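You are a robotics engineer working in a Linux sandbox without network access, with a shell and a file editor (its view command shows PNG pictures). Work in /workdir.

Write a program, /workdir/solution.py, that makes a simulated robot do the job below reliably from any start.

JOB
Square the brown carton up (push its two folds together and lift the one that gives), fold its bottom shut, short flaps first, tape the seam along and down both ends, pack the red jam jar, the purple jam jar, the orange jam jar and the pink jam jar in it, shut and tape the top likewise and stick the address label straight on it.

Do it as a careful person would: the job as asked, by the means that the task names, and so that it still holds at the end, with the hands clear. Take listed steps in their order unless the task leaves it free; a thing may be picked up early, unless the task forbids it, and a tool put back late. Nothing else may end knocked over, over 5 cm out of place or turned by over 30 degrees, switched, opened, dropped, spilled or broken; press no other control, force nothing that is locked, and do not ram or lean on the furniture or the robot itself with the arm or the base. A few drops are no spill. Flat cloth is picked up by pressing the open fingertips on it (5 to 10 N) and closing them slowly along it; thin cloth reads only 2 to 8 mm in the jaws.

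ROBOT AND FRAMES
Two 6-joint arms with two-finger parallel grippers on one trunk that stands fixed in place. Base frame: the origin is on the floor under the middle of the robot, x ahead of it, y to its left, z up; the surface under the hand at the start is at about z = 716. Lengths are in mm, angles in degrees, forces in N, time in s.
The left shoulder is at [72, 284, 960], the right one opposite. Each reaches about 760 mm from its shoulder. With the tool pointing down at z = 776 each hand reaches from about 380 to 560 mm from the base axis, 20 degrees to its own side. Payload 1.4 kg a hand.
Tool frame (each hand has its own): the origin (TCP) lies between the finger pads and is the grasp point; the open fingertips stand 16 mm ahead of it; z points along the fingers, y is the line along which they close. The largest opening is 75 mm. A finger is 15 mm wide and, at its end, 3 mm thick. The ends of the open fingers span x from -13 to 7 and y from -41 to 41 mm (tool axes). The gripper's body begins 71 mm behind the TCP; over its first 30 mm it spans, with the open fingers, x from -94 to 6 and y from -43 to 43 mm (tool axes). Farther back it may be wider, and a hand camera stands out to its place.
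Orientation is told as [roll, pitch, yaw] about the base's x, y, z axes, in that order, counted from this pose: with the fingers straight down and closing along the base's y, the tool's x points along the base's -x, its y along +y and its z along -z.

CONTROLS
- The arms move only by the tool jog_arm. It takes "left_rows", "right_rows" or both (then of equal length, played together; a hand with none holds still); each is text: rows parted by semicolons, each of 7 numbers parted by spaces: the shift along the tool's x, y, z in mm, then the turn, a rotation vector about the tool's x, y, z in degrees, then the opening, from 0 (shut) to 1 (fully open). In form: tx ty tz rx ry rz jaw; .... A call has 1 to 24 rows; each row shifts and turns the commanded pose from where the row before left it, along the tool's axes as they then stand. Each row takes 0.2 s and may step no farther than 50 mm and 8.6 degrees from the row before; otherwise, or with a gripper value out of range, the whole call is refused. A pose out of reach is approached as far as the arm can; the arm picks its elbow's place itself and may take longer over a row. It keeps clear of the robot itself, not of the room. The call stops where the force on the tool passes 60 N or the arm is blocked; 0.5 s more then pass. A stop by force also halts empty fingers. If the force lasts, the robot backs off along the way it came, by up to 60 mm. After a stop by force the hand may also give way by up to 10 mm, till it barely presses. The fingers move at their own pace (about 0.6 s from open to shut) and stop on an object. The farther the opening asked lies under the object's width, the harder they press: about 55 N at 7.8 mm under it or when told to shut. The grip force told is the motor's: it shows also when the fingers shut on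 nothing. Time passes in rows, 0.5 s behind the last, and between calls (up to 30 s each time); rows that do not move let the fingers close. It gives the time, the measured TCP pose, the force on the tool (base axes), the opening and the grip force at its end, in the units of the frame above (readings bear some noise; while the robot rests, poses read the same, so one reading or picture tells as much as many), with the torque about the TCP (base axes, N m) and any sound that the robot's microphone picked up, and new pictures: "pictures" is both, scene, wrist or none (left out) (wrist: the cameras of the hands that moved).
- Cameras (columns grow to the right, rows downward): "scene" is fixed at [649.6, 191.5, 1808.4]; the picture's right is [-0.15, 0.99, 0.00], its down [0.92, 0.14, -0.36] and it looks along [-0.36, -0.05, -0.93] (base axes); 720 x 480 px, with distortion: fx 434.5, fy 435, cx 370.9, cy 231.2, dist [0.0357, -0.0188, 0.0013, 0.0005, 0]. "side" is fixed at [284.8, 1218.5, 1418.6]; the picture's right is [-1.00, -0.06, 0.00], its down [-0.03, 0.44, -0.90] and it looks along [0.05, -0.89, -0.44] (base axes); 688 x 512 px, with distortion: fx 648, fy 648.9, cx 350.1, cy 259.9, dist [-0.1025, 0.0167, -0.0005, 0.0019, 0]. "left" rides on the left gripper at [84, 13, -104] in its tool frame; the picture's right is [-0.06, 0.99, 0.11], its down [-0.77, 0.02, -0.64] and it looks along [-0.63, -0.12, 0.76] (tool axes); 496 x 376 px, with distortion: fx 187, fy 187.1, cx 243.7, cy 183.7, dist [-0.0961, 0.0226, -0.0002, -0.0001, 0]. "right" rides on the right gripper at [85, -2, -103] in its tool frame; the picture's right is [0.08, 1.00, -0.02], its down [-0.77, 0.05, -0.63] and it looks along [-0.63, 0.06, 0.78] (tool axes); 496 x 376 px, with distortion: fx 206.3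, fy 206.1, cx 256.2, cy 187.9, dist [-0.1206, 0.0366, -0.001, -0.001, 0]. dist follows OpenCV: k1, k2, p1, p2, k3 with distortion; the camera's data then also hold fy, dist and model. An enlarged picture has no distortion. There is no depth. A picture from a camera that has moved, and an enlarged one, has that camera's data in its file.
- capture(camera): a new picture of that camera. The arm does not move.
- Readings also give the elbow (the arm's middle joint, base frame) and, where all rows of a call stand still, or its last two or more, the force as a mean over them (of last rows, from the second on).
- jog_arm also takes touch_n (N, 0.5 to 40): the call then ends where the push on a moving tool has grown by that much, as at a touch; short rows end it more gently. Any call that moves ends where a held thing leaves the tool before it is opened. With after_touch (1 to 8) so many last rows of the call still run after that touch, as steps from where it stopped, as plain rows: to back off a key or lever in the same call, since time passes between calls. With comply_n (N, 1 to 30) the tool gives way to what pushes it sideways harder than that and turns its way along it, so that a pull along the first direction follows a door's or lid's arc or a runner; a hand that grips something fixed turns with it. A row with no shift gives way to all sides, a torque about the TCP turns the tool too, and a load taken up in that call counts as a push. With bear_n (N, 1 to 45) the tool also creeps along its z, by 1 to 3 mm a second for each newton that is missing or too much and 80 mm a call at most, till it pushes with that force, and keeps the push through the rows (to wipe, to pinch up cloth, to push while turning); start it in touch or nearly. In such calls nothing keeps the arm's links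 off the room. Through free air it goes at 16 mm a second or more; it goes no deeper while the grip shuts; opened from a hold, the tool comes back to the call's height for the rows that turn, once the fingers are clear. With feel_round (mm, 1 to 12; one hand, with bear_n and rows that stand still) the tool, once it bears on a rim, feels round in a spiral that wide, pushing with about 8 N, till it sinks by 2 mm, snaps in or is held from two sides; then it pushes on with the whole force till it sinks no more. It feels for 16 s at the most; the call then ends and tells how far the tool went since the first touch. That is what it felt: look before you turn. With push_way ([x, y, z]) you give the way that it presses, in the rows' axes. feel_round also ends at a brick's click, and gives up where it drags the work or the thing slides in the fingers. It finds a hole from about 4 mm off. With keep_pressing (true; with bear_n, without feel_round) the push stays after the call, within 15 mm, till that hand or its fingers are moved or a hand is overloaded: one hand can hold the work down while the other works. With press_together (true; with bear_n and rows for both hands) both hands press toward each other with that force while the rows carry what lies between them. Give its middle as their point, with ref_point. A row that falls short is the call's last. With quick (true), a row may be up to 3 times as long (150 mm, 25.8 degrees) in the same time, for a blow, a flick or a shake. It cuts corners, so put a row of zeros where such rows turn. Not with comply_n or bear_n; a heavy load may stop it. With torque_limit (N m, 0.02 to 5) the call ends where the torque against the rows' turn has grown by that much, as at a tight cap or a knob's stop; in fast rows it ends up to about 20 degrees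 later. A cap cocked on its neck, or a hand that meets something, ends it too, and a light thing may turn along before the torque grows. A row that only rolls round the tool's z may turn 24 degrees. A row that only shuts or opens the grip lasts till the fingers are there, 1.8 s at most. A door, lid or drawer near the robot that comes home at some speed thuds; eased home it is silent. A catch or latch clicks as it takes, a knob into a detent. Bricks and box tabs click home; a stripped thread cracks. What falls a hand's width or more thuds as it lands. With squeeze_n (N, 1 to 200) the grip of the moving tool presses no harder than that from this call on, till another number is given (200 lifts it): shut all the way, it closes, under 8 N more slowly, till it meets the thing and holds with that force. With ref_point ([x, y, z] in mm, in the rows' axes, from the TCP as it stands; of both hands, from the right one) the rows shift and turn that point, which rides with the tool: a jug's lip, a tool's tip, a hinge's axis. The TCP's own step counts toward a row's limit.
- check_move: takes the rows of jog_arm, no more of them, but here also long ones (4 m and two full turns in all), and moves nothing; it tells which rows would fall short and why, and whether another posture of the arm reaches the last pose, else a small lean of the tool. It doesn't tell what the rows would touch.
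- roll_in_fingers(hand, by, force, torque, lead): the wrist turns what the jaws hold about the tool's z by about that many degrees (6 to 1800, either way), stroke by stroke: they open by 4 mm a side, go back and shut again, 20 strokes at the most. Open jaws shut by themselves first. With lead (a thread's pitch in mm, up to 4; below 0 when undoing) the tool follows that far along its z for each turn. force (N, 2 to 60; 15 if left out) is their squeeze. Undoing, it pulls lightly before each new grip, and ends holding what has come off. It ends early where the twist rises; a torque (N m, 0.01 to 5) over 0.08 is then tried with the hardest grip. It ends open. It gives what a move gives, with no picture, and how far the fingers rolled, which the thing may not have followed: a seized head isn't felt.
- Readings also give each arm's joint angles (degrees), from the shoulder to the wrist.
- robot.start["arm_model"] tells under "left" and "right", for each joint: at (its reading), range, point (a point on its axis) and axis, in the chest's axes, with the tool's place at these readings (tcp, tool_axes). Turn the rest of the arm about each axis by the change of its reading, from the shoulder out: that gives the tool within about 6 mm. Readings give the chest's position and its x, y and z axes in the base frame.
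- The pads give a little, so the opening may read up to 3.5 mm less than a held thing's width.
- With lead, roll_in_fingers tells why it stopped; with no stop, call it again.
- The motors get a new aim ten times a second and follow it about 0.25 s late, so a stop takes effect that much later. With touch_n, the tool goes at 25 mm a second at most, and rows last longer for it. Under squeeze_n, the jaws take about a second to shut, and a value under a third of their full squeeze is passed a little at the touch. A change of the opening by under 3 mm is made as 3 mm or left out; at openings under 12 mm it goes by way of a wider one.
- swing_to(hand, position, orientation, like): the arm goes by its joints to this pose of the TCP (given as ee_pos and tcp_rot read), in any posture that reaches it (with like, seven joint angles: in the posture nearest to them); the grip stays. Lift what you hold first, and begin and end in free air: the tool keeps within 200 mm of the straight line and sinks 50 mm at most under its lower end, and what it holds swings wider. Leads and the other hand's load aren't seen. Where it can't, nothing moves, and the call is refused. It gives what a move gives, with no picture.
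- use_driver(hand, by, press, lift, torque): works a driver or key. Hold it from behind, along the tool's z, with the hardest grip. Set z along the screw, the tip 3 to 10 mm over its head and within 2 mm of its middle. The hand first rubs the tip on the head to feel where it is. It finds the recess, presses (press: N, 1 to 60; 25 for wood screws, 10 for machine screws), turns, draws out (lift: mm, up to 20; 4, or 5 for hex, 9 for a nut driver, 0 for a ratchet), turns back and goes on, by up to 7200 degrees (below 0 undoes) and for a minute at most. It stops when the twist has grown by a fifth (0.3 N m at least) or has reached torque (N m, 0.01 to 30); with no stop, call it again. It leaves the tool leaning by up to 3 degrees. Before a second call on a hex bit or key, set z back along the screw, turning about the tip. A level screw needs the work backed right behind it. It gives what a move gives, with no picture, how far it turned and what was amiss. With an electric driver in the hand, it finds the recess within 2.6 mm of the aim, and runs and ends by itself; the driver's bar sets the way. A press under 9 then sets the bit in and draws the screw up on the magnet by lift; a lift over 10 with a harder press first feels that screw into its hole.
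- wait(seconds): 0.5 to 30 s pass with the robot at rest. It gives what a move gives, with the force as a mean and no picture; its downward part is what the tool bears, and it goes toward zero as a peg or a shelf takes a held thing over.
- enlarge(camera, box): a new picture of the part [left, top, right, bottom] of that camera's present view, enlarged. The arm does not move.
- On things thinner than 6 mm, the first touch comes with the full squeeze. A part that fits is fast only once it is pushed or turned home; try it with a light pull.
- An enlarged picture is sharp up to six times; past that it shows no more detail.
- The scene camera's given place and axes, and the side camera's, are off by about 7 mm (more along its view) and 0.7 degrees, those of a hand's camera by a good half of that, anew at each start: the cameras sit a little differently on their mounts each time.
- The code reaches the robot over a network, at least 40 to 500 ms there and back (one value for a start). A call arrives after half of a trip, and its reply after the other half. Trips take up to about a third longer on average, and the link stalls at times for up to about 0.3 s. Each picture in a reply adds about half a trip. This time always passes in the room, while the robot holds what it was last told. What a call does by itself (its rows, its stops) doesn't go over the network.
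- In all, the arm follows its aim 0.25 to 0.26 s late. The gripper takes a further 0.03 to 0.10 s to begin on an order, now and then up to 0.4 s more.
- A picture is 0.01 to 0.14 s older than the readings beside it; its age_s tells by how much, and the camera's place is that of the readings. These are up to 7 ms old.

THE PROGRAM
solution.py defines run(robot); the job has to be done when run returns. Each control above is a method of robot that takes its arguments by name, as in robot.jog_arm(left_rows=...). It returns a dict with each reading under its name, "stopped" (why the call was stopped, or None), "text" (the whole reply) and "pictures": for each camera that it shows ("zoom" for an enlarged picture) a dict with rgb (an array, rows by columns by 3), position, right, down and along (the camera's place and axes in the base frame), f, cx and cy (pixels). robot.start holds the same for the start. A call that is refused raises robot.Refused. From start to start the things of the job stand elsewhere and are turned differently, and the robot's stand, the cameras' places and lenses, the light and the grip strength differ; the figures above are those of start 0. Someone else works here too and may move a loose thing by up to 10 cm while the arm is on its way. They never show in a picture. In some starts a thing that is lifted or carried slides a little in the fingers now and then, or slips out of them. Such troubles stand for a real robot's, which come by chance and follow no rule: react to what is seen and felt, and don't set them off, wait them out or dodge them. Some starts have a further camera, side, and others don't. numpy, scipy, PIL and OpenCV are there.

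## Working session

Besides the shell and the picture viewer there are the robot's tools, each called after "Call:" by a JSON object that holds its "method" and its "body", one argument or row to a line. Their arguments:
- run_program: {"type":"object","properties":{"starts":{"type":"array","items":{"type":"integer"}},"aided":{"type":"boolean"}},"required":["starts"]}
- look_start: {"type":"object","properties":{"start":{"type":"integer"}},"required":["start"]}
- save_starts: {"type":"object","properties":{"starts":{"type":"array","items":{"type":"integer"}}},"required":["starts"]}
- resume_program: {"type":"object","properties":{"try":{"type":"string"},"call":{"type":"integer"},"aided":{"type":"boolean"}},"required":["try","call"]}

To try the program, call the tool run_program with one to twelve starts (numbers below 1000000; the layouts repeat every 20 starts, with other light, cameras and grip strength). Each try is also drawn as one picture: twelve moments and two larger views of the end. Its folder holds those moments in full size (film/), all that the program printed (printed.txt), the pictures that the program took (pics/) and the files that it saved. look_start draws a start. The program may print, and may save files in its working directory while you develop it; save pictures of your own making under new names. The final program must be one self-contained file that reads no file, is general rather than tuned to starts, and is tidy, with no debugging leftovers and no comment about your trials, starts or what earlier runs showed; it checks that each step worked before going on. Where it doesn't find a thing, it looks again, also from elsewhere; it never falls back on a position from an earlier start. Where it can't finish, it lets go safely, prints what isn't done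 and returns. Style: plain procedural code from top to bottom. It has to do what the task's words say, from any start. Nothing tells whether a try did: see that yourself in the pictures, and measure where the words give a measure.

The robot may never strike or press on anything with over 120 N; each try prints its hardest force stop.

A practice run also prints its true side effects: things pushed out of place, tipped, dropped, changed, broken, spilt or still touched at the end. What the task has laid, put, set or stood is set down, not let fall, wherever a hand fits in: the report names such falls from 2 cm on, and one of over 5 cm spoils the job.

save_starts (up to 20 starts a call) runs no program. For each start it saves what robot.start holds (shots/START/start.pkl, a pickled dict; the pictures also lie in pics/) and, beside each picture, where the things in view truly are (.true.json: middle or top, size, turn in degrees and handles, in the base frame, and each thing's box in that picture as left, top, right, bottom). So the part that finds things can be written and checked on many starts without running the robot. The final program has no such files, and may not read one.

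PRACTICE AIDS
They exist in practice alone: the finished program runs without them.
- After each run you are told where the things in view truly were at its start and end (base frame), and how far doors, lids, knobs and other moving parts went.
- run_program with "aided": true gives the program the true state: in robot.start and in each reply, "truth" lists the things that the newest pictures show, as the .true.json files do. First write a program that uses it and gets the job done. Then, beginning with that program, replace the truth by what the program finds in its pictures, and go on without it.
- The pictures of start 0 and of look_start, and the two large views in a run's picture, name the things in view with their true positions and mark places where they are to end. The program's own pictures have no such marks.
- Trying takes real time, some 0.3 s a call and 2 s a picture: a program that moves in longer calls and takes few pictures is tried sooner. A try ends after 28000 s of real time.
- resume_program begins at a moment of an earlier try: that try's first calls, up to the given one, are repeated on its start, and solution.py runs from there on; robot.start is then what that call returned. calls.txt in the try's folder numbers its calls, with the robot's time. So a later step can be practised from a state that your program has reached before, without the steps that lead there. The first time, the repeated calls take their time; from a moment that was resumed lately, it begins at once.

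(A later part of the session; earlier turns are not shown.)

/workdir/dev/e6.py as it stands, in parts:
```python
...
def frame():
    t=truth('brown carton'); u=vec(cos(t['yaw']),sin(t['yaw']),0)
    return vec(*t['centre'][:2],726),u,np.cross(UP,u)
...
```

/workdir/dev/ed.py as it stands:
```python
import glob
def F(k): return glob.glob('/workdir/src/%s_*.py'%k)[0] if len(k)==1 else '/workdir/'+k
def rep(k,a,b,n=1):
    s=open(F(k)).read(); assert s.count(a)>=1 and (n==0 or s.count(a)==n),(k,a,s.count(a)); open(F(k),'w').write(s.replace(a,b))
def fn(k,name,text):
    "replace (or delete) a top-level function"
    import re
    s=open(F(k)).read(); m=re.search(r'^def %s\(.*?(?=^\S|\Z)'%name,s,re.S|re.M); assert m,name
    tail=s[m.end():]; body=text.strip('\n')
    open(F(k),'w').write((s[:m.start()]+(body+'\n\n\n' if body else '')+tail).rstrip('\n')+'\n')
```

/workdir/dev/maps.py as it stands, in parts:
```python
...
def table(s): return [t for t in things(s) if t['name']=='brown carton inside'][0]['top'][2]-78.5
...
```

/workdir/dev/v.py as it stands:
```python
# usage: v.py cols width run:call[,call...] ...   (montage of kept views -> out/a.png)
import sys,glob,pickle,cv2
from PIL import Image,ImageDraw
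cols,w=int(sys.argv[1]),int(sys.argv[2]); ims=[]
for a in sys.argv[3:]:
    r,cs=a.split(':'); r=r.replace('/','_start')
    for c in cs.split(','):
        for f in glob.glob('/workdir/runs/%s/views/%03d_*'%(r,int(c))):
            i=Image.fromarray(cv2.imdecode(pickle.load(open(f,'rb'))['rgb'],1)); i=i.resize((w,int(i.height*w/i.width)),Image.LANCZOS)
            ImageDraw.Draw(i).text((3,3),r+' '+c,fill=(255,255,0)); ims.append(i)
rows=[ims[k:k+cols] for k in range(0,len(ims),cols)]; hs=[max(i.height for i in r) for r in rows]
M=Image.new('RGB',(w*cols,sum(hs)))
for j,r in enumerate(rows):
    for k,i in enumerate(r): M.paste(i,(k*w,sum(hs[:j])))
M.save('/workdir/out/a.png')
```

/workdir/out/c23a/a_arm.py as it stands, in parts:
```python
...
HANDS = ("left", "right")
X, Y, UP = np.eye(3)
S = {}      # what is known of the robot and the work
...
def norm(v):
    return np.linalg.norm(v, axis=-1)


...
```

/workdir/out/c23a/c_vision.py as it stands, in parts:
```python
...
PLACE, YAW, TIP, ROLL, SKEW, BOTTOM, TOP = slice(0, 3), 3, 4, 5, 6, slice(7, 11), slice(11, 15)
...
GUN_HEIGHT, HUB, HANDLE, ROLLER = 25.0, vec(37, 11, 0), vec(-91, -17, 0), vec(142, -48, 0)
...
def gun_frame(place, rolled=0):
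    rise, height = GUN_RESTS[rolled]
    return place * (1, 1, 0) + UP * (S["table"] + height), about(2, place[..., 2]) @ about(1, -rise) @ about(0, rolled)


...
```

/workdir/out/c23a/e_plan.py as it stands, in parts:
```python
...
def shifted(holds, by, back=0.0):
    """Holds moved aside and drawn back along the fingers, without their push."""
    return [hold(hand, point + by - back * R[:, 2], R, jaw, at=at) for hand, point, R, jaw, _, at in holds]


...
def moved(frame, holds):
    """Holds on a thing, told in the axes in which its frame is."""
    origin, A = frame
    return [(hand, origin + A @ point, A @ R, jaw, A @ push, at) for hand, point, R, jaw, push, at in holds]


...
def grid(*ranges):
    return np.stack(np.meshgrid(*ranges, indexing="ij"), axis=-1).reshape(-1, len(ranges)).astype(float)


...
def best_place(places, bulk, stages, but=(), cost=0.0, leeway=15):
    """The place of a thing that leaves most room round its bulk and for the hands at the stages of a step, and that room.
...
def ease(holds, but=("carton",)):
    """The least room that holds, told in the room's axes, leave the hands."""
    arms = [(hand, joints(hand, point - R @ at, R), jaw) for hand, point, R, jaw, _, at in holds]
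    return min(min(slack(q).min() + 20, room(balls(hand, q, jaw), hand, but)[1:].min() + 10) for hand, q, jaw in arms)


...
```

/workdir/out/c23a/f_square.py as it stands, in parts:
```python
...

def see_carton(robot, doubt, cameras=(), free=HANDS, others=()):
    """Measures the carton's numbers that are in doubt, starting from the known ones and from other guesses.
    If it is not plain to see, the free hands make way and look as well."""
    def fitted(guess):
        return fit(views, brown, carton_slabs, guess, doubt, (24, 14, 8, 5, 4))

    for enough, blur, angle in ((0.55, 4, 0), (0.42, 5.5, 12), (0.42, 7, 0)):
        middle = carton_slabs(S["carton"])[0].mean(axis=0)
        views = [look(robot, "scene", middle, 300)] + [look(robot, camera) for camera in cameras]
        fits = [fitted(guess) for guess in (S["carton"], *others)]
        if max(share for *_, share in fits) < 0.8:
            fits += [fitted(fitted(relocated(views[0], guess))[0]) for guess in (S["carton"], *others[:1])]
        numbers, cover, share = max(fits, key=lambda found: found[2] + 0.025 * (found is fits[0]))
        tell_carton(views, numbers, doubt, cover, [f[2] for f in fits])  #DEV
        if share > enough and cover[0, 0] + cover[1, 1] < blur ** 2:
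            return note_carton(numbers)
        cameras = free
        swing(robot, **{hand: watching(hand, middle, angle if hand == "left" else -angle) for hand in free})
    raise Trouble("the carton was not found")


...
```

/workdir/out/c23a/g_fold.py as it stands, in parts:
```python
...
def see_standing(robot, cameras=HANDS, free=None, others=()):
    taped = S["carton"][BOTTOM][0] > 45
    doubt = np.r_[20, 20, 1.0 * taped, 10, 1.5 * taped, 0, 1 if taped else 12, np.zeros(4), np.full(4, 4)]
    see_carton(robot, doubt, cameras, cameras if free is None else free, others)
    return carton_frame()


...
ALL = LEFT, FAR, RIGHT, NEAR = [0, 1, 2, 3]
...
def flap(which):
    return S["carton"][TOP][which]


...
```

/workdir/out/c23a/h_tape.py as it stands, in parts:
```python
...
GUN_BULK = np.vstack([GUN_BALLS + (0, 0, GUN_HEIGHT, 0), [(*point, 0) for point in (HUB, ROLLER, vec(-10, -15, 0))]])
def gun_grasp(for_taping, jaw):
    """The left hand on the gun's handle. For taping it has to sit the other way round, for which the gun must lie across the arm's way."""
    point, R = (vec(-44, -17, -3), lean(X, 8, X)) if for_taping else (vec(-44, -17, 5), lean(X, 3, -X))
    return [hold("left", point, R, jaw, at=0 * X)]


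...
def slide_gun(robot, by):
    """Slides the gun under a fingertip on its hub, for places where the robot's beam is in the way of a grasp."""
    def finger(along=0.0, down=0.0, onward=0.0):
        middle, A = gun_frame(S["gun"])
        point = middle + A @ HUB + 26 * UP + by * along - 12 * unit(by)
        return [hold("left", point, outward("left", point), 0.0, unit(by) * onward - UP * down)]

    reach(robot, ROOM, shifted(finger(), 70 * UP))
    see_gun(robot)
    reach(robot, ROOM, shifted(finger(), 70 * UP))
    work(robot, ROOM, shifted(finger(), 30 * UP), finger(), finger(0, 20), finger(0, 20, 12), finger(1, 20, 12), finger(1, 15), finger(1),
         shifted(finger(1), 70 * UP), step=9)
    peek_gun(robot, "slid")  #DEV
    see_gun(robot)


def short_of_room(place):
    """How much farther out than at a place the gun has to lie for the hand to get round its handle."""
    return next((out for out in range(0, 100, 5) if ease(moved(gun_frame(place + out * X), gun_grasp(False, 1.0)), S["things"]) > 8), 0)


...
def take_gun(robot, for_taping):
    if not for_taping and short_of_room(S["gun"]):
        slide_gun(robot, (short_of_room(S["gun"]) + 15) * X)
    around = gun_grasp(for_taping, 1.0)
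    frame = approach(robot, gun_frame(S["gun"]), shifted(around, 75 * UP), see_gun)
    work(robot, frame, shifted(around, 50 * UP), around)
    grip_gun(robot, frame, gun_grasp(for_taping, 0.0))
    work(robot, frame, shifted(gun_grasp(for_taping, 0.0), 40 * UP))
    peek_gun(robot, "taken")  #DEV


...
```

```bash
cd /workdir && python3 - <<'P'
exec(open('dev/ed.py').read())
rep('h','''    if not for_taping and short_of_room(S["gun"]):
        slide_gun(robot, (short_of_room(S["gun"]) + 15) * X)
    around = gun_grasp(for_taping, 1.0)
''','''    around, shifts = gun_grasp(for_taping, 1.0), grid(range(-75, 76, 10), range(-75, 76, 10), [0])
    if not for_taping and short_of_room(S["gun"]):
        slide_gun(robot, (short_of_room(S["gun"]) + 15) * X)
    if S["failures"] and ease(moved(gun_frame(S["gun"]), around), ("gun",)) < 7:
        place, _ = best_place(S["gun"] + shifts, GUN_BULK, [shifted(around, GUN_HEIGHT * UP)], ("gun",), norm(shifts) / 3, 0)
        slide_gun(robot, place - S["gun"])
''')
rep('h',"for places where the robot's beam is in the way of a grasp","for places where something is in the way of a grasp")
rep('f','''free=HANDS, others=()):
    """Measures the carton's numbers that are in doubt, starting from the known ones and from other guesses.
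''','''free=HANDS, others=(), rare=()):
    """Measures the carton's numbers that are in doubt, starting from the known ones, from other guesses and, if these fit badly, from rare ones.
''')
rep('f','''        numbers, cover, share = max(fits,''','''        if max(share for *_, share in fits) < 0.65:
            fits += [fitted(guess) for guess in rare]
        numbers, cover, share = max(fits,''')
rep('g','''    taped = S["carton"][BOTTOM][0] > 45
''','''    """The standing carton's frame. The long flaps that it stands on may have swayed over under a load, till the short ones touch the table."""
    taped = S["carton"][BOTTOM][0] > 45
    S["carton"][BOTTOM] *= taped
    swayed = [np.r_[S["carton"][:SKEW + 1], angle, 0, -angle, 0, flap(ALL)] for angle in (16, -16) if not taped]
''')
rep('g',"cameras if free is None else free, others)","cameras if free is None else free, others, swayed)")
P
for s in 164 169; do echo == $s; grep -v "renew\|sight" runs/124_start$s/log.txt | cut -c1-140 | grep -B9 TROUBLE | head -48; done;  grep -v "renew\|sight" runs/124_start165/log.txt | cut -c1-140 | grep -B14 -A8 TROUBLE
```

```text
== 164
[228] @ press roller (-115,2,7) F (4,-0,-0) R (16,13,52) g21.8 []
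[229]    >> heard: rip
[229]    lag (17,-2,1)
[230]    lag (4,6,-12)
[231]    >> heard: rip
[231]    lag (5,6,-12)
[232]    lag (7,8,-10)
[234]    >> heard: snap
[234]    lag (59,-51,45)
[234] TROUBLE the hand is held back shut_and_tape:2549 tape_seam:2112 tape_near_half:2080 home_in:1246
== 169
[164]   fold 60 F4.6 lag -3 F(-3,0,-3) F(-1,-0,-4)
[165]   fold 90 F4.1 lag 1 F(-1,-1,-4) F(-2,-0,-4)
[166] see 1 (407,64,833) y27 t90 r0 sk90 (0,0,0,0)(-1,89,-34,90) (0.89) sd1.3 
[166] off -1
[167] @ short L(440,6,170) F(-0,-0,-6) g75 R(341,-74,269) F(-1,-1,2) g41
[169] see 2 (406,63,833) y27 t90 r0 sk89 (0,0,0,0)(-1,89,-34,90) (0.90) sd0.9 
[177] @ bent L(439,6,170) F(-0,-0,-6) g75 R(360,-96,241) F(-0,-0,0) g38
[178] see 1 (412,50,833) y27 t90 r0 sk87 (0,0,0,0)(-1,89,22,91) (0.50,0.66) sd1.7 
[182]   fold 66 F6.8 lag -47 F(1,5,-3) F(-0,-1,-5)
[182] TROUBLE the flap does not fold shut_and_tape:2548 fold_flaps:1873 trap_short_flaps:1847 fold:1763
--
[219] off -1
[220] @ short L(434,8,167) F(-1,1,-4) g75 R(334,-68,270) F(-0,-0,1) g41
[222] see 2 (403,69,833) y27 t90 r0 sk91 (0,0,0,0)(-1,89,5,90) (0.81) sd0.9 
[228] @ bent L(432,11,166) F(-0,0,-5) g75 R(355,-90,241) F(-1,-0,1) g38
[229] see 1 (406,64,833) y32 t90 r0 sk97 (0,0,0,0)(-1,89,22,90) (0.59,0.58) sd1.8 
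[233]   fold 66 F6.8 lag 21 F(2,4,-10) F(-0,-1,-4)
[234]   fold 66 F10.0 lag 19 F(2,4,-13) F(-0,-2,-4)
[235]   fold 66 F10.0 lag 18 F(2,4,-13) F(-0,-2,-4)
[236]   fold 66 F10.0 lag 18 F(2,4,-13) F(-0,-2,-4)
[236] TROUBLE the flap does not fold shut_and_tape:2548 fold_flaps:1873 trap_short_flaps:1847 fold:1763
--
[324]    lag (-7,-0,-0)
[324] @ press roller (-116,0,8) F (4,-1,-0) R (19,13,53) g21.8 []
[325]    >> heard: rip, rip
[325]    lag (18,3,-8)
[326]    >> heard: rip
[326]    lag (16,2,-7)
[327]    lag (15,1,-7)
[328]    >> heard: rip
[328]    lag (-22,7,-9)
[329] TROUBLE the hand is held back shut_and_tape:2549 tape_seam:2112 tape_near_half:2077 home_in:1246
--
[409]    >> heard: rip
[409]    lag (1,-1,1)
[410]    >> heard: snap
[410] @ cut roller (114,1,3) F (-5,-0,1) R (1,-51,49) g21.8 ['rip', 'snap']
[418] @ laid g59.8 ['rip', 'snap']
[423] see 3 (402,77,833) y23 t90 r0 sk92 (0,0,0,0)(90,90,90,90) (0.93,0.86) sd0.9 
[423] ===== 5 turn the carton over 1585
[428] see 3 (401,75,833) y25 t90 r0 sk93 (0,0,0,0)(87,90,90,90) (0.70,0.70) sd0.9 
[432] between 120
[432] TROUBLE the carton has slipped from the fingers turn_over:2169
[78] see 1 (459,175,726) y-98 t0 r0 sk2 (0,0,-1,0)(0,0,1,-0) (1.00) sd0.7 
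[78] flat goal (510,190,-90) 18
[78] y 25.0 18.0 [43, 29, 19]
[80] see 1 (459,175,726) y-98 t0 r0 sk2 (0,0,1,0)(0,0,2,-0) (1.00) sd0.9 
[83] see 1 (480,182,726) y-94 t0 r0 sk2 (0,0,2,0)(0,0,3,-0) (0.99) sd0.8 
[83] y 0.0 18.0 [43, 35, 24]
[85] see 1 (480,182,726) y-94 t0 r0 sk2 (0,0,3,0)(0,0,3,-0) (1.00) sd0.8 
[88] see 1 (505,188,726) y-93 t0 r0 sk2 (0,0,4,0)(0,0,3,-0) (0.99) sd0.7 
[88] y -25.0 18.0 [46, 42, 37]
[91] see 1 (505,188,726) y-93 t0 r0 sk2 (0,0,4,0)(0,0,3,-0) (1.00) sd0.7 
[94] see 1 (523,198,726) y-87 t0 r0 sk2 (0,0,3,0)(0,0,3,-0) (1.00) sd0.7 
[94] y -25.0 18.0 [30, 32, 37]
[96] see 1 (523,198,726) y-87 t0 r0 sk2 (0,0,4,0)(0,0,3,-0) (1.00) sd0.7 
[99] see 1 (525,194,726) y-86 t0 r0 sk2 (0,0,4,0)(0,0,3,-0) (0.97) sd0.7 
[99] TROUBLE the carton does not slide square_up:1488 slide_flat:1440
[104] see 1 (525,194,726) y-86 t0 r0 sk2 (0,0,3,0)(0,0,3,-0) (1.00) sd0.7 
[104] flat goal (510,190,-90) 18
[104] y 0.0 18.0 [19, 21, 24]
[107] see 1 (525,194,726) y-86 t0 r0 sk2 (0,0,3,0)(0,0,3,-0) (0.99) sd0.7 
[110] see 1 (509,194,726) y-89 t0 r0 sk2 (0,0,4,0)(0,0,3,-0) (0.99) sd0.7 
[112] see 1 (509,194,726) y-89 t0 r0 sk2 (0,0,5,0)(0,0,3,-0) (1.00) sd1.2 
[116] @ lifted L(543,121,12) F(-0,-0,-20) g0 R(478,30,101) F(6,1,1) g75
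[118] see 1 (511,192,726) y-86 t0 r0 sk2 (0,0,-31,0)(0,1,3,-0) (0.96) sd1.2 
```

```bash
cd /workdir && python3 dev/v.py 3 480 124/169:168,178,229,308 124/164:216,241; grep -v "renew\|sight" runs/124_start164/log.txt | cut -c1-140 | sed -n '/^\[20[0-9]\]/,/^\[229\]/p' | tail -22; ls runs/124_start164/views | sed -n '/^21/p;/^24/p' | tr '\n' ' '
```

```text
[200] see 2 (350,25,852) y35 t90 r0 sk89 (0,0,0,0)(-29,89,89,90) (0.59,0.60) sd0.8 
[204]   fold 24 F4.0 lag -2 F(-0,-4,-2) F(1,4,-14)
[205]   fold 42 F3.8 lag 1 F(-0,-4,-4) F(1,3,-14)
[206]   fold 60 F4.0 lag 2 F(-0,-4,-5) F(1,3,-15)
[207]   fold 88 F4.4 lag 4 F(-0,-1,-6) F(1,1,-15)
[210] see 1 (348,27,852) y35 t90 r0 sk89 (0,0,0,0)(90,90,90,90) (0.85) sd1.4 
[212] seam 0 1
[213] @ held L(347,32,246) F(-0,1,1) g0 R(411,-11,176) F(0,1,-16) g0
[214] see 1 (350,23,852) y35 t90 r0 sk88 (0,0,0,0)(90,90,90,90) (0.84) sd1.3 
[219] gun (294.8,334.3,-92.6) 0.84 0.96 0.11
[223] @ taken g21.8 []
[225]    lag (-4,-3,4)
[226]    lag (-0,2,-2)
[227]    lag (-4,-1,0)
[228]    lag (-15,-2,1)
[228] @ press roller (-115,2,7) F (4,-0,-0) R (16,13,52) g21.8 []
[229]    >> heard: rip
210_scene.pkl 214_scene.pkl 216_scene.pkl 218_scene.pkl 219_scene.pkl 246_scene.pkl 247_left.pkl 248_right.pkl 249_scene.pkl 
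```

View /workdir/out/a.png

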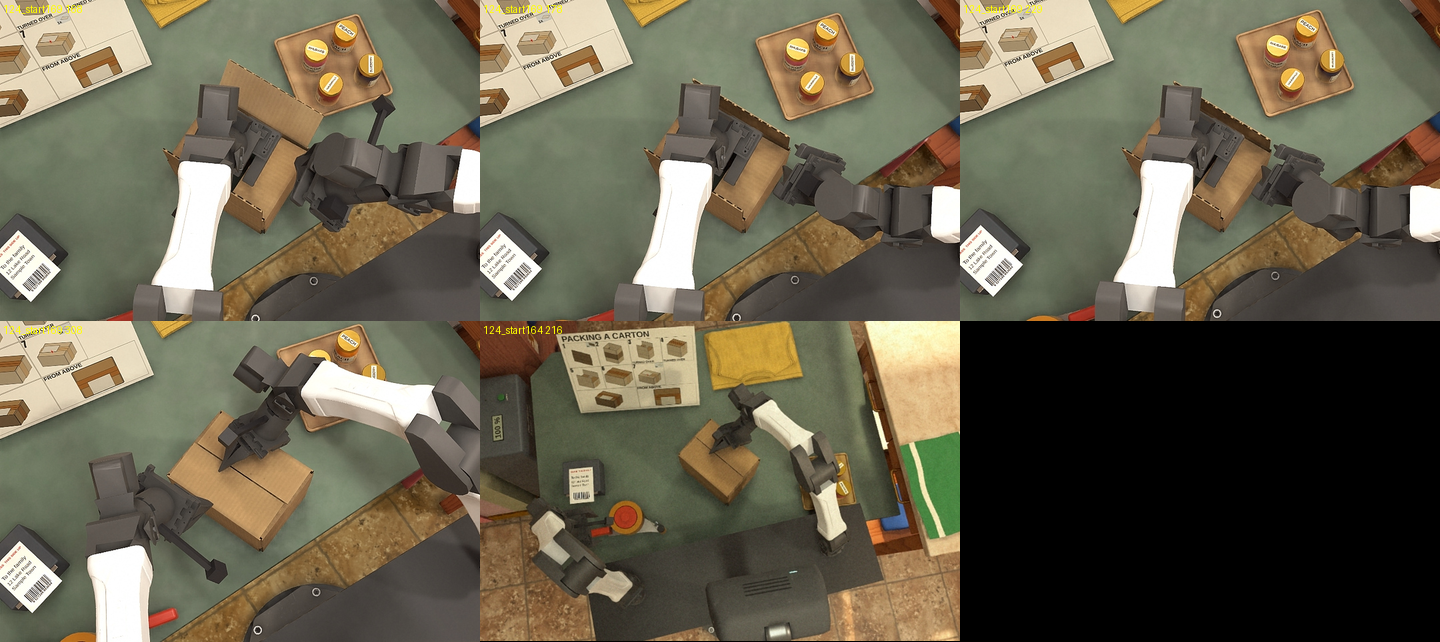

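```bash
cd /workdir && for r in 099 100 110 119 124; do grep -H TROUBLE runs/${r}_start*/log.txt; done | sed -E 's/runs\/(.*)_start([0-9]+)\/log.txt:\[[0-9]+\] TROUBLE/\1\/\2/; s/:[0-9]+//g; s/row [0-9]+/row/' | awk '{k=""; for(i=2;i<=NF;i++) k=k" "$i; c[k]++; s[k]=s[k]" "$1} END {for (k in c) print c[k], substr(k,1,175), "|", s[k]}' | sort -rn; ./fin && ./mk
```

```text
5  the carton has slipped from the fingers turn_over |  124/134 124/161 124/166 124/168 124/169
4  the tape gun was not found shut_and_tape tape_seam take_gun approach see_gun search |  110/125 110/125 110/125 110/125
4  the tape gun was missed shut_and_tape ready_gun take_gun grip_gun |  124/172 124/172 124/172 124/172
4  the carton was not found turn_over approach see_standing see_carton |  119/155 119/155 119/155 119/155
4  the carton does not slide square_up slide_flat |  099/111 100/120 110/123 124/165
3  the hand is held back shut_and_tape tape_seam tape_near_half home_in |  110/133 124/164 124/169
3  the carton was not found shut_and_tape tape_seam see_standing see_carton |  124/163 124/163 124/163
3  stopped in row (right hand): the held thing left the tool; the commanded pose is now the measured one <lambda> pack_jar take_jar work move play |  099/102 099/106 119/147
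2  the flap does not fold shut_and_tape fold_flaps trap_short_flaps fold |  124/169 124/169
2  stopped in row (left hand): the held thing left the tool; the commanded pose is now the measured one shut_and_tape tape_seam reach swing follow play |  124/163 124/172
1  the tape did not run from end to end shut_and_tape tape_seam |  124/163
1  the hand is held back <lambda> pack_jar home_in |  100/119
1  the flaps are not shut shut_and_tape |  100/114
1  the flap does not fold shut_and_tape fold_flaps fold_short_flaps fold |  099/90
1  the flap does not fold shut_and_tape fold_flaps fold_short_flaps crease_near_flap fold |  100/119
1  the carton has not turned over turn_over |  119/155
1  stopped in row (left hand): the held thing left the tool; the commanded pose is now the measured one shut_and_tape tape_seam lay_gun reach swing follow play |  110/125
1  stopped in row (left hand): the held thing left the tool; the commanded pose is now the measured one return_gun lay_gun reach swing follow play |  100/120
1  stopped in row (left hand): the held thing left the tool; the commanded pose is now the measured one ready_gun lay_gun reach swing follow play |  124/163
1  stopped in row (left hand): the force on the tool passed its limit at 60 N (the readings are from after the stop); the commanded pose is now the measured one return_gun take_ |  100/120
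1  row (row 1: the arm would meet the other arm; short by 23.0 mm and 3.0 degrees) shut_and_tape tape_seam tape_near_half home_in work move play |  099/111
unused globals {'run'}
2561 lines; longest 166 False []
```

Call:
{"method": "run_program", "body": {
  "starts": [163,172,136,137,138,139,180,190,191,193,183,192]
}}

```text
start 163: the program ran to its end; ended at 3091 s after 1386 calls; force stops 0; side effects: none; picture: runs/125_start163/film.png
truly, at the start (base frame, mm): brown carton middle [342.0, 13.0, 728.0], turned -113.0 degrees; jam jar middle [354.0, -365.0, 765.0], turned 19.0 degrees; brown carton inside top [303.0, 30.0, 805.0], turned -113.0 degrees; jam jar middle [258.0, -346.0, 765.0], turned 100.0 degrees; jam jar middle [233.0, -450.0, 765.0], turned -85.0 degrees; jam jar middle [310.0, -450.0, 765.0], turned -69.0 degrees; address label middle [369.0, 368.0, 802.0], turned -103.0 degrees; brown carton left bottom flap middle [276.0, 69.0, 735.0], turned to 0.0 degrees (shut 90.0, open 0.0); brown carton front bottom flap middle [263.0, 47.0, 728.0], turned to 0.0 degrees (shut 90.0, open 0.0); brown carton left wall middle [352.0, 36.0, 735.0], turned to 2.0 degrees (shut 90.0, open 0.0); brown carton back bottom flap middle [203.0, -90.0, 737.0], turned to 0.0 degrees (shut 90.0, open 0.0); brown carton back wall middle [282.0, -125.0, 737.0], turned to 178.0 degrees (shut 90.0, open 0.0); brown carton left top flap middle [427.0, 3.0, 735.0], turned to 0.0 degrees (shut 90.0, open 0.0); brown carton right wall middle [272.0, -148.0, 731.0], turned to 2.0 degrees (shut 90.0, open 0.0); brown carton front top flap middle [421.0, -22.0, 728.0], turned to 0.0 degrees (shut 90.0, open 0.0); brown carton back top flap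 middle [361.0, -159.0, 737.0], turned to 0.0 degrees (shut 90.0, open 0.0)
truly, at the end (base frame, mm): brown carton middle [368.0, 25.0, 776.0], turned 34.0 degrees; jam jar middle [423.0, 12.0, 767.0], turned -37.0 degrees; brown carton inside top [411.0, -38.0, 734.0], turned 34.0 degrees; jam jar middle [465.0, -41.0, 767.0], turned -74.0 degrees; jam jar middle [350.0, -38.0, 767.0], turned -140.0 degrees; jam jar middle [391.0, -94.0, 767.0], turned 54.0 degrees; address label middle [369.0, 368.0, 802.0], turned -103.0 degrees; brown carton back top flap middle [434.0, -79.0, 848.0], turned to 52.6 degrees (shut 90.0, open 0.0); brown carton front top flap middle [385.0, 0.0, 848.0], turned to 52.6 degrees (shut 90.0, open 0.0); brown carton right top flap middle [461.0, -2.0, 822.0], turned to 88.5 degrees (shut 90.0, open 0.0); brown carton left top flap middle [358.0, -76.0, 822.0], turned to 88.5 degrees (shut 90.0, open 0.0); brown carton back wall middle [451.0, -104.0, 776.0], turned to 88.3 degrees (shut 90.0, open 0.0); red tape gun middle [269.0, 245.0, 755.0], turned -90.0 degrees; brown carton right wall middle [493.0, 18.0, 776.0], turned to 91.7 degrees (shut 90.0, open 0.0); brown carton left wall middle [325.0, -97.0, 776.0], turned to 91.7 degrees (shut 90.0, open 0.0); label feeder middle [395.0, 362.0, 764.0], turned -103.0 degrees
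truly, parts that move: brown carton left bottom flap turns from 90 (shut) to 0 (open) degrees: 0 at the start, -0.2 to 99.5 on the way, 89.7 at the end; brown carton front bottom flap turns from 90 (shut) to 0 (open) degrees: 0 at the start, -0.6 to 90.3 on the way, 90 at the end; brown carton left wall turns from 90 (shut) to 0 (open) degrees: 2 at the start, 2 to 134.6 on the way, 91.7 at the end; brown carton back bottom flap turns from 90 (shut) to 0 (open) degrees: 0 at the start, -69.3 to 90.3 on the way, 90 at the end; brown carton back wall turns from 90 (shut) to 0 (open) degrees: 178 at the start, 45.4 to 178 on the way, 88.3 at the end; brown carton left top flap turns from 90 (shut) to 0 (open) degrees: 0 at the start, -3.2 to 98.5 on the way, 88.5 at the end; brown carton right wall turns from 90 (shut) to 0 (open) degrees: 2 at the start, 2 to 134.6 on the way, 91.7 at the end; brown carton front top flap turns from 90 (shut) to 0 (open) degrees: 0 at the start, -22 to 90.3 on the way, 52.6 at the end
Could not turn the carton over: the carton has slipped from the fingers.
Could not pack the pink jam jar: stopped in row 6 (right hand): the held thing left the tool; the commanded pose is now the measured one.
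Could not shut and tape the top: the tape did not run from end to end.
Could not shut and tape the top: stopped in row 4 (left hand): the held thing left the tool; the commanded pose is now the measured one.
Could not shut and tape the top: stopped in row 2 (left hand): the arm was blocked (arm near the robot's body); the commanded pose is now the measured one.
Could not shut and tape the top: the tape did not run from end to end.
Could not shut and tape the top: the tape did not run from end to end.
Not done: shut and tape the top, put the tape gun back, lay the label on, press the label down.

start 172: the program ran to its end; ended at 1121 s after 578 calls; force stops 0; side effects: none; picture: runs/125_start172/film.png
truly, at the start (base frame, mm): brown carton middle [437.0, -86.0, 714.0], turned -87.0 degrees; jam jar middle [433.0, -513.0, 749.0], turned -130.0 degrees; brown carton inside top [395.0, -88.0, 791.0], turned -87.0 degrees; jam jar middle [431.0, -449.0, 749.0], turned 111.0 degrees; jam jar middle [372.0, -431.0, 749.0], turned -137.0 degrees; jam jar middle [351.0, -510.0, 749.0], turned 84.0 degrees; address label middle [445.0, 341.0, 787.0], turned -98.0 degrees; label feeder middle [471.0, 337.0, 750.0], turned -98.0 degrees; jar tray middle [390.0, -479.0, 718.0], turned -93.0 degrees; red tape gun middle [473.0, 167.0, 741.0], turned -3.0 degrees; brown carton right bottom flap middle [364.0, -265.0, 717.0], turned to -0.0 degrees (shut 90.0, open 0.0); brown carton back bottom flap middle [358.0, -240.0, 723.0], turned to 0.0 degrees (shut 90.0, open 0.0); brown carton right wall middle [446.0, -261.0, 717.0], turned to 2.0 degrees (shut 90.0, open 0.0); brown carton back wall middle [445.0, -236.0, 723.0], turned to 178.0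 degrees (shut 90.0, open 0.0); brown carton right top flap middle [528.0, -256.0, 717.0], turned to -0.0 degrees (shut 90.0, open 0.0); brown carton back top flap middle [531.0, -231.0, 723.0], turned to 0.0 degrees (shut 90.0, open 0.0)
truly, at the end (base frame, mm): brown carton middle [450.0, -108.0, 762.0], turned -152.0 degrees; jam jar middle [436.0, 12.0, 751.0], turned -132.0 degrees; brown carton inside top [414.0, -40.0, 720.0], turned -152.0 degrees; jam jar middle [470.0, -47.0, 751.0], turned -131.0 degrees; jam jar middle [357.0, -30.0, 751.0], turned 136.0 degrees; jam jar middle [390.0, -93.0, 751.0], turned -160.0 degrees; address label middle [396.0, -15.0, 813.0], turned 118.0 degrees; hand towel middle [260.0, -885.0, 873.0], its own corners [[100.0, -1107.0, 873.0], [399.0, -1114.0, 873.0], [413.0, -671.0, 873.0], [114.0, -664.0, 873.0]], 100% lying open; soap bar drawer middle [292.0, -822.0, 768.0], slid to 0.0 (shut 0.0, open 270.0)
truly, parts that move: brown carton right bottom flap turns from 90 (shut) to 0 (open) degrees: -0 at the start, -0.3 to 98.9 on the way, 89.7 at the end; brown carton back bottom flap turns from 90 (shut) to 0 (open) degrees: 0 at the start, -75.4 to 90.3 on the way, 90 at the end; brown carton right wall turns from 90 (shut) to 0 (open) degrees: 2 at the start, 2 to 135 on the way, 90 at the end; brown carton back wall turns from 90 (shut) to 0 (open) degrees: 178 at the start, 45 to 178 on the way, 90 at the end; brown carton right top flap turns from 90 (shut) to 0 (open) degrees: -0 at the start, -2.1 to 99.9 on the way, 89.8 at the end; brown carton back top flap turns from 90 (shut) to 0 (open) degrees: 0 at the start, -1 to 90.3 on the way, 90.1 at the end; soap bar drawer slides from 0 (shut) to 270 (open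) mm: 0 at the start, 0 to 0 on the way, 0 at the end; brown carton left bottom flap turns from 90 (shut) to 0 (open) degrees: 0 at the start, -3.2 to 98.6 on the way, 89.7 at the end
The carton is packed, taped and labelled.

start 136: the program ran to its end; ended at 1158 s after 599 calls; force stops 0; side effects: none; picture: runs/125_start136/film.png
truly, at the start (base frame, mm): brown carton middle [426.0, -1.0, 713.0], turned -97.0 degrees; jam jar middle [434.0, -439.0, 752.0], turned -117.0 degrees; brown carton inside top [384.0, 4.0, 790.0], turned -97.0 degrees; jam jar middle [483.0, -496.0, 752.0], turned -125.0 degrees; jam jar middle [472.0, -367.0, 752.0], turned -178.0 degrees; jam jar middle [518.0, -426.0, 752.0], turned -24.0 degrees; address label middle [551.0, 404.0, 786.0], turned -108.0 degrees; label feeder middle [575.0, 396.0, 749.0], turned -108.0 degrees; red tape gun middle [468.0, 214.0, 740.0], turned 5.0 degrees; hand towel middle [345.0, -856.0, 872.0], its own corners [[203.0, -1089.0, 872.0], [501.0, -1073.0, 872.0], [482.0, -631.0, 872.0], [184.0, -647.0, 872.0]], 100% lying open; soap bar drawer middle [373.0, -791.0, 767.0], slid to 0.0 (shut 0.0, open 270.0); jar tray middle [485.0, -426.0, 717.0], turned -134.0 degrees
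truly, at the end (base frame, mm): brown carton middle [479.0, -98.0, 761.0], turned -147.0 degrees; jam jar middle [458.0, 18.0, 754.0], turned -127.0 degrees; brown carton inside top [438.0, -34.0, 719.0], turned -147.0 degrees; jam jar middle [496.0, -37.0, 754.0], turned -37.0 degrees; jam jar middle [384.0, -29.0, 754.0], turned 149.0 degrees; jam jar middle [422.0, -89.0, 754.0], turned 99.0 degrees; address label middle [422.0, -9.0, 811.0], turned 122.0 degrees; hand towel middle [345.0, -856.0, 872.0], its own corners [[203.0, -1089.0, 872.0], [501.0, -1073.0, 872.0], [482.0, -631.0, 872.0], [184.0, -647.0, 872.0]], 100% lying open; soap bar drawer middle [373.0, -791.0, 767.0], slid to 0.0 (shut 0.0, open 270.0)
truly, parts that move: soap bar drawer slides from 0 (shut) to 270 (open) mm: 0 at the start, 0 to 0 on the way, 0 at the end; brown carton back wall turns from 90 (shut) to 0 (open) degrees: 178 at the start, 45 to 178 on the way, 88.8 at the end; brown carton back top flap turns from 90 (shut) to 0 (open) degrees: 0 at the start, -0.6 to 90.3 on the way, 90.1 at the end; brown carton back bottom flap turns from 90 (shut) to 0 (open) degrees: 0 at the start, -73.5 to 90.3 on the way, 90 at the end; brown carton front bottom flap turns from 90 (shut) to 0 (open) degrees: 0 at the start, -0.3 to 90.8 on the way, 90 at the end; brown carton left wall turns from 90 (shut) to 0 (open) degrees: 2 at the start, 2 to 135 on the way, 91.2 at the end; brown carton left bottom flap turns from 90 (shut) to 0 (open) degrees: 0 at the start, -3.1 to 99.9 on the way, 89.7 at the end; brown carton front top flap turns from 90 (shut) to 0 (open) degrees: 0 at the start, -2.6 to 90.7 on the way, 90.1 at the end
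Could not lay the tape gun ready: stopped in row 9 (left hand): the held thing left the tool; the commanded pose is now the measured one.
The carton is packed, taped and labelled.

start 137: the program ran to its end; ended at 1111 s after 574 calls; force stops 0; side effects: none; picture: runs/125_start137/film.png
truly, at the start (base frame, mm): jam jar middle [502.0, -402.0, 765.0], turned 76.0 degrees; brown carton inside top [371.0, -36.0, 803.0], turned -88.0 degrees; jam jar middle [463.0, -479.0, 765.0], turned 95.0 degrees; jam jar middle [534.0, -498.0, 765.0], turned -80.0 degrees; jam jar middle [436.0, -386.0, 765.0], turned 14.0 degrees; address label middle [367.0, 360.0, 799.0], turned -115.0 degrees; brown carton left bottom flap middle [330.0, -13.0, 732.0], turned to 0.0 degrees (shut 90.0, open 0.0); brown carton front bottom flap middle [327.0, -38.0, 726.0], turned to 0.0 degrees (shut 90.0, open 0.0); brown carton left wall middle [413.0, -10.0, 732.0], turned to 2.0 degrees (shut 90.0, open 0.0); brown carton back bottom flap middle [332.0, -188.0, 735.0], turned to 0.0 degrees (shut 90.0, open 0.0); brown carton left top flap middle [495.0, -8.0, 732.0], turned to 0.0 degrees (shut 90.0, open 0.0); brown carton right bottom flap middle [336.0, -213.0, 729.0], turned to -0.0 degrees (shut 90.0, open 0.0); brown carton front top flap middle [500.0, -33.0, 726.0], turned to 0.0 degrees (shut 90.0, open 0.0); brown carton back wall middle [418.0, -185.0, 735.0], turned to 178.0 degrees (shut 90.0, open 0.0); red tape gun middle [424.0, 184.0, 753.0], turned 2.0 degrees; brown carton right wall middle [419.0, -210.0, 729.0], turned to 2.0 degrees (shut 90.0, open 0.0)
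truly, at the end (base frame, mm): brown carton middle [450.0, -112.0, 774.0], turned -152.0 degrees; jam jar middle [435.0, 10.0, 767.0], turned 13.0 degrees; brown carton inside top [414.0, -44.0, 732.0], turned -152.0 degrees; jam jar middle [470.0, -51.0, 767.0], turned -146.0 degrees; jam jar middle [356.0, -30.0, 767.0], turned 133.0 degrees; jam jar middle [390.0, -94.0, 767.0], turned 132.0 degrees; address label middle [407.0, -22.0, 824.0], turned 118.0 degrees; hand towel middle [302.0, -889.0, 885.0], its own corners [[166.0, -1126.0, 885.0], [464.0, -1102.0, 885.0], [433.0, -661.0, 885.0], [135.0, -684.0, 885.0]], 100% lying open; soap bar drawer middle [328.0, -824.0, 780.0], slid to 0.0 (shut 0.0, open 270.0)
truly, parts that move: brown carton left bottom flap turns from 90 (shut) to 0 (open) degrees: 0 at the start, -3.1 to 100.9 on the way, 89.7 at the end; brown carton front bottom flap turns from 90 (shut) to 0 (open) degrees: 0 at the start, -0.1 to 90.3 on the way, 90 at the end; brown carton left wall turns from 90 (shut) to 0 (open) degrees: 2 at the start, 2 to 135 on the way, 90.8 at the end; brown carton back bottom flap turns from 90 (shut) to 0 (open) degrees: 0 at the start, -69.4 to 90.3 on the way, 90 at the end; brown carton left top flap turns from 90 (shut) to 0 (open) degrees: 0 at the start, -2.4 to 99.6 on the way, 89.8 at the end; brown carton right bottom flap turns from 90 (shut) to 0 (open) degrees: -0 at the start, -0.1 to 100.5 on the way, 89.7 at the end; brown carton front top flap turns from 90 (shut) to 0 (open) degrees: 0 at the start, -1.3 to 90.3 on the way, 90.1 at the end; brown carton back wall turns from 90 (shut) to 0 (open) degrees: 178 at the start, 45 to 178 on the way, 89.2 at the end
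The carton is packed, taped and labelled.

start 138: the program ran to its end; ended at 1160 s after 584 calls; force stops 0; side effects: none; picture: runs/125_start138/film.png
truly, at the start (base frame, mm): brown carton middle [428.0, 98.0, 715.0], turned -111.0 degrees; jam jar middle [416.0, -338.0, 752.0], turned -123.0 degrees; brown carton inside top [389.0, 114.0, 792.0], turned -111.0 degrees; jam jar middle [388.0, -271.0, 752.0], turned -77.0 degrees; jam jar middle [461.0, -255.0, 752.0], turned -79.0 degrees; jam jar middle [513.0, -317.0, 752.0], turned -17.0 degrees; address label middle [495.0, 429.0, 789.0], turned -59.0 degrees; hand towel middle [301.0, -788.0, 874.0], its own corners [[158.0, -1021.0, 874.0], [457.0, -1006.0, 874.0], [439.0, -564.0, 874.0], [140.0, -578.0, 874.0]], 100% lying open; soap bar drawer middle [329.0, -723.0, 769.0], slid to 0.0 (shut 0.0, open 270.0); label feeder middle [517.0, 443.0, 751.0], turned -59.0 degrees; red tape gun middle [420.0, 277.0, 742.0], turned 2.0 degrees; jar tray middle [438.0, -301.0, 720.0], turned -67.0 degrees; brown carton left bottom flap middle [360.0, 152.0, 722.0], turned to 0.0 degrees (shut 90.0, open 0.0); brown carton front bottom flap middle [347.0, 130.0, 715.0], turned to 0.0 degrees (shut 90.0, open 0.0); brown carton left wall middle [437.0, 122.0, 722.0], turned to 2.0 degrees (shut 90.0, open 0.0)
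truly, at the end (base frame, mm): brown carton middle [377.0, 23.0, 763.0], turned 37.0 degrees; jam jar middle [446.0, 7.0, 754.0], turned -154.0 degrees; brown carton inside top [423.0, -38.0, 721.0], turned 37.0 degrees; jam jar middle [489.0, -49.0, 754.0], turned 49.0 degrees; jam jar middle [364.0, -41.0, 754.0], turned -120.0 degrees; address label middle [399.0, -12.0, 813.0], turned 127.0 degrees; hand towel middle [301.0, -788.0, 874.0], its own corners [[158.0, -1021.0, 874.0], [457.0, -1006.0, 874.0], [439.0, -564.0, 874.0], [140.0, -578.0, 874.0]], 100% lying open; soap bar drawer middle [329.0, -723.0, 769.0], slid to 0.0 (shut 0.0, open 270.0)
truly, parts that move: soap bar drawer slides from 0 (shut) to 270 (open) mm: 0 at the start, 0 to 0 on the way, 0 at the end; brown carton left bottom flap turns from 90 (shut) to 0 (open) degrees: 0 at the start, -0.4 to 103.8 on the way, 89.7 at the end; brown carton front bottom flap turns from 90 (shut) to 0 (open) degrees: 0 at the start, -0.1 to 90.3 on the way, 90 at the end; brown carton left wall turns from 90 (shut) to 0 (open) degrees: 2 at the start, 2 to 135 on the way, 91.2 at the end; moth block drawer slides from 0 (shut) to 270 (open) mm: 0 at the start, 0 to 0 on the way, 0 at the end; brown carton left top flap turns from 90 (shut) to 0 (open) degrees: 0 at the start, -2.2 to 101.5 on the way, 89.9 at the end; brown carton front top flap turns from 90 (shut) to 0 (open) degrees: 0 at the start, 0 to 90.3 on the way, 90.2 at the end; brown carton back top flap turns from 90 (shut) to 0 (open) degrees: 0 at the start, -0.4 to 90.8 on the way, 90.2 at the end
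The carton is packed, taped and labelled.

start 139: the program ran to its end; ended at 1311 s after 675 calls; force stops 0; side effects: none; picture: runs/125_start139/film.png
truly, at the start (base frame, mm): brown carton middle [441.0, 152.0, 726.0], turned -85.0 degrees; jam jar middle [397.0, -208.0, 762.0], turned -114.0 degrees; brown carton inside top [399.0, 149.0, 803.0], turned -85.0 degrees; jam jar middle [423.0, -276.0, 762.0], turned 78.0 degrees; jam jar middle [462.0, -184.0, 762.0], turned -109.0 degrees; jam jar middle [492.0, -284.0, 762.0], turned -29.0 degrees; address label middle [448.0, 555.0, 800.0], turned -91.0 degrees; brown carton left bottom flap middle [357.0, 171.0, 733.0], turned to 0.0 degrees (shut 90.0, open 0.0); brown carton front bottom flap middle [355.0, 145.0, 726.0], turned to 0.0 degrees (shut 90.0, open 0.0); hand towel middle [390.0, -713.0, 885.0], its own corners [[259.0, -953.0, 885.0], [556.0, -923.0, 885.0], [516.0, -483.0, 885.0], [219.0, -512.0, 885.0]], 100% lying open; soap bar drawer middle [415.0, -647.0, 780.0], slid to 0.0 (shut 0.0, open 270.0); brown carton left wall middle [439.0, 177.0, 733.0], turned to 2.0 degrees (shut 90.0, open 0.0); brown carton back bottom flap middle [367.0, -4.0, 735.0], turned to 0.0 degrees (shut 90.0, open 0.0); brown carton right bottom flap middle [373.0, -29.0, 729.0], turned to -0.0 degrees (shut 90.0, open 0.0); brown carton back wall middle [453.0, 3.0, 735.0], turned to 178.0 degrees (shut 90.0, open 0.0); brown carton left top flap middle [522.0, 184.0, 733.0], turned to 0.0 degrees (shut 90.0, open 0.0)
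truly, at the end (base frame, mm): brown carton middle [411.0, 80.0, 774.0], turned 34.0 degrees; jam jar middle [467.0, 71.0, 764.0], turned 128.0 degrees; jam jar middle [506.0, 13.0, 764.0], turned -158.0 degrees; jam jar middle [392.0, 22.0, 764.0], turned -165.0 degrees; jam jar middle [431.0, -38.0, 764.0], turned 94.0 degrees; address label middle [427.0, 40.0, 824.0], turned 123.0 degrees; hand towel middle [390.0, -713.0, 885.0], its own corners [[259.0, -953.0, 885.0], [556.0, -923.0, 885.0], [516.0, -483.0, 885.0], [219.0, -512.0, 885.0]], 100% lying open; soap bar drawer middle [415.0, -647.0, 780.0], slid to 0.0 (shut 0.0, open 270.0); label feeder middle [474.0, 554.0, 762.0], turned -91.0 degrees
truly, parts that move: brown carton left bottom flap turns from 90 (shut) to 0 (open) degrees: 0 at the start, -0.1 to 98.4 on the way, 89.7 at the end; brown carton front bottom flap turns from 90 (shut) to 0 (open) degrees: 0 at the start, -0.1 to 90.3 on the way, 90 at the end; soap bar drawer slides from 0 (shut) to 270 (open) mm: 0 at the start, 0 to 0 on the way, 0 at the end; brown carton left wall turns from 90 (shut) to 0 (open) degrees: 2 at the start, 2 to 92.4 on the way, 91.7 at the end; brown carton back bottom flap turns from 90 (shut) to 0 (open) degrees: 0 at the start, -78 to 90.3 on the way, 90 at the end; brown carton right bottom flap turns from 90 (shut) to 0 (open) degrees: -0 at the start, -3 to 99.7 on the way, 89.7 at the end; brown carton back wall turns from 90 (shut) to 0 (open) degrees: 178 at the start, 45 to 178 on the way, 88.3 at the end; brown carton left top flap turns from 90 (shut) to 0 (open) degrees: 0 at the start, -2.5 to 99 on the way, 89.8 at the end
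Could not turn the carton over: the carton has slipped from the fingers.
Could not pack the purple jam jar: stopped in row 9 (right hand): the held thing left the tool; the commanded pose is now the measured one.
The carton is packed, taped and labelled.

start 180: the program ran to its end; ended at 1235 s after 596 calls; force stops 0; side effects: none; picture: runs/125_start180/film.png
truly, at the start (base frame, mm): brown carton middle [369.0, 43.0, 718.0], turned -121.0 degrees; jam jar middle [200.0, -473.0, 756.0], turned 165.0 degrees; brown carton inside top [333.0, 65.0, 794.0], turned -121.0 degrees; jam jar middle [276.0, -470.0, 756.0], turned 31.0 degrees; jam jar middle [204.0, -359.0, 756.0], turned -46.0 degrees; jam jar middle [297.0, -369.0, 756.0], turned 140.0 degrees; address label middle [305.0, 418.0, 791.0], turned -88.0 degrees; label feeder middle [331.0, 419.0, 753.0], turned -88.0 degrees; red tape gun middle [331.0, 262.0, 745.0], turned -4.0 degrees; jar tray middle [259.0, -417.0, 721.0], turned 173.0 degrees; brown carton left bottom flap middle [311.0, 107.0, 724.0], turned to 0.0 degrees (shut 90.0, open 0.0); brown carton right top flap middle [350.0, -149.0, 720.0], turned to -0.0 degrees (shut 90.0, open 0.0); brown carton front bottom flap middle [295.0, 88.0, 718.0], turned to 0.0 degrees (shut 90.0, open 0.0); brown carton back top flap middle [366.0, -130.0, 727.0], turned to 0.0 degrees (shut 90.0, open 0.0); brown carton left wall middle [382.0, 65.0, 724.0], turned to 2.0 degrees (shut 90.0, open 0.0); brown carton right wall middle [279.0, -107.0, 720.0], turned to 2.0 degrees (shut 90.0, open 0.0)
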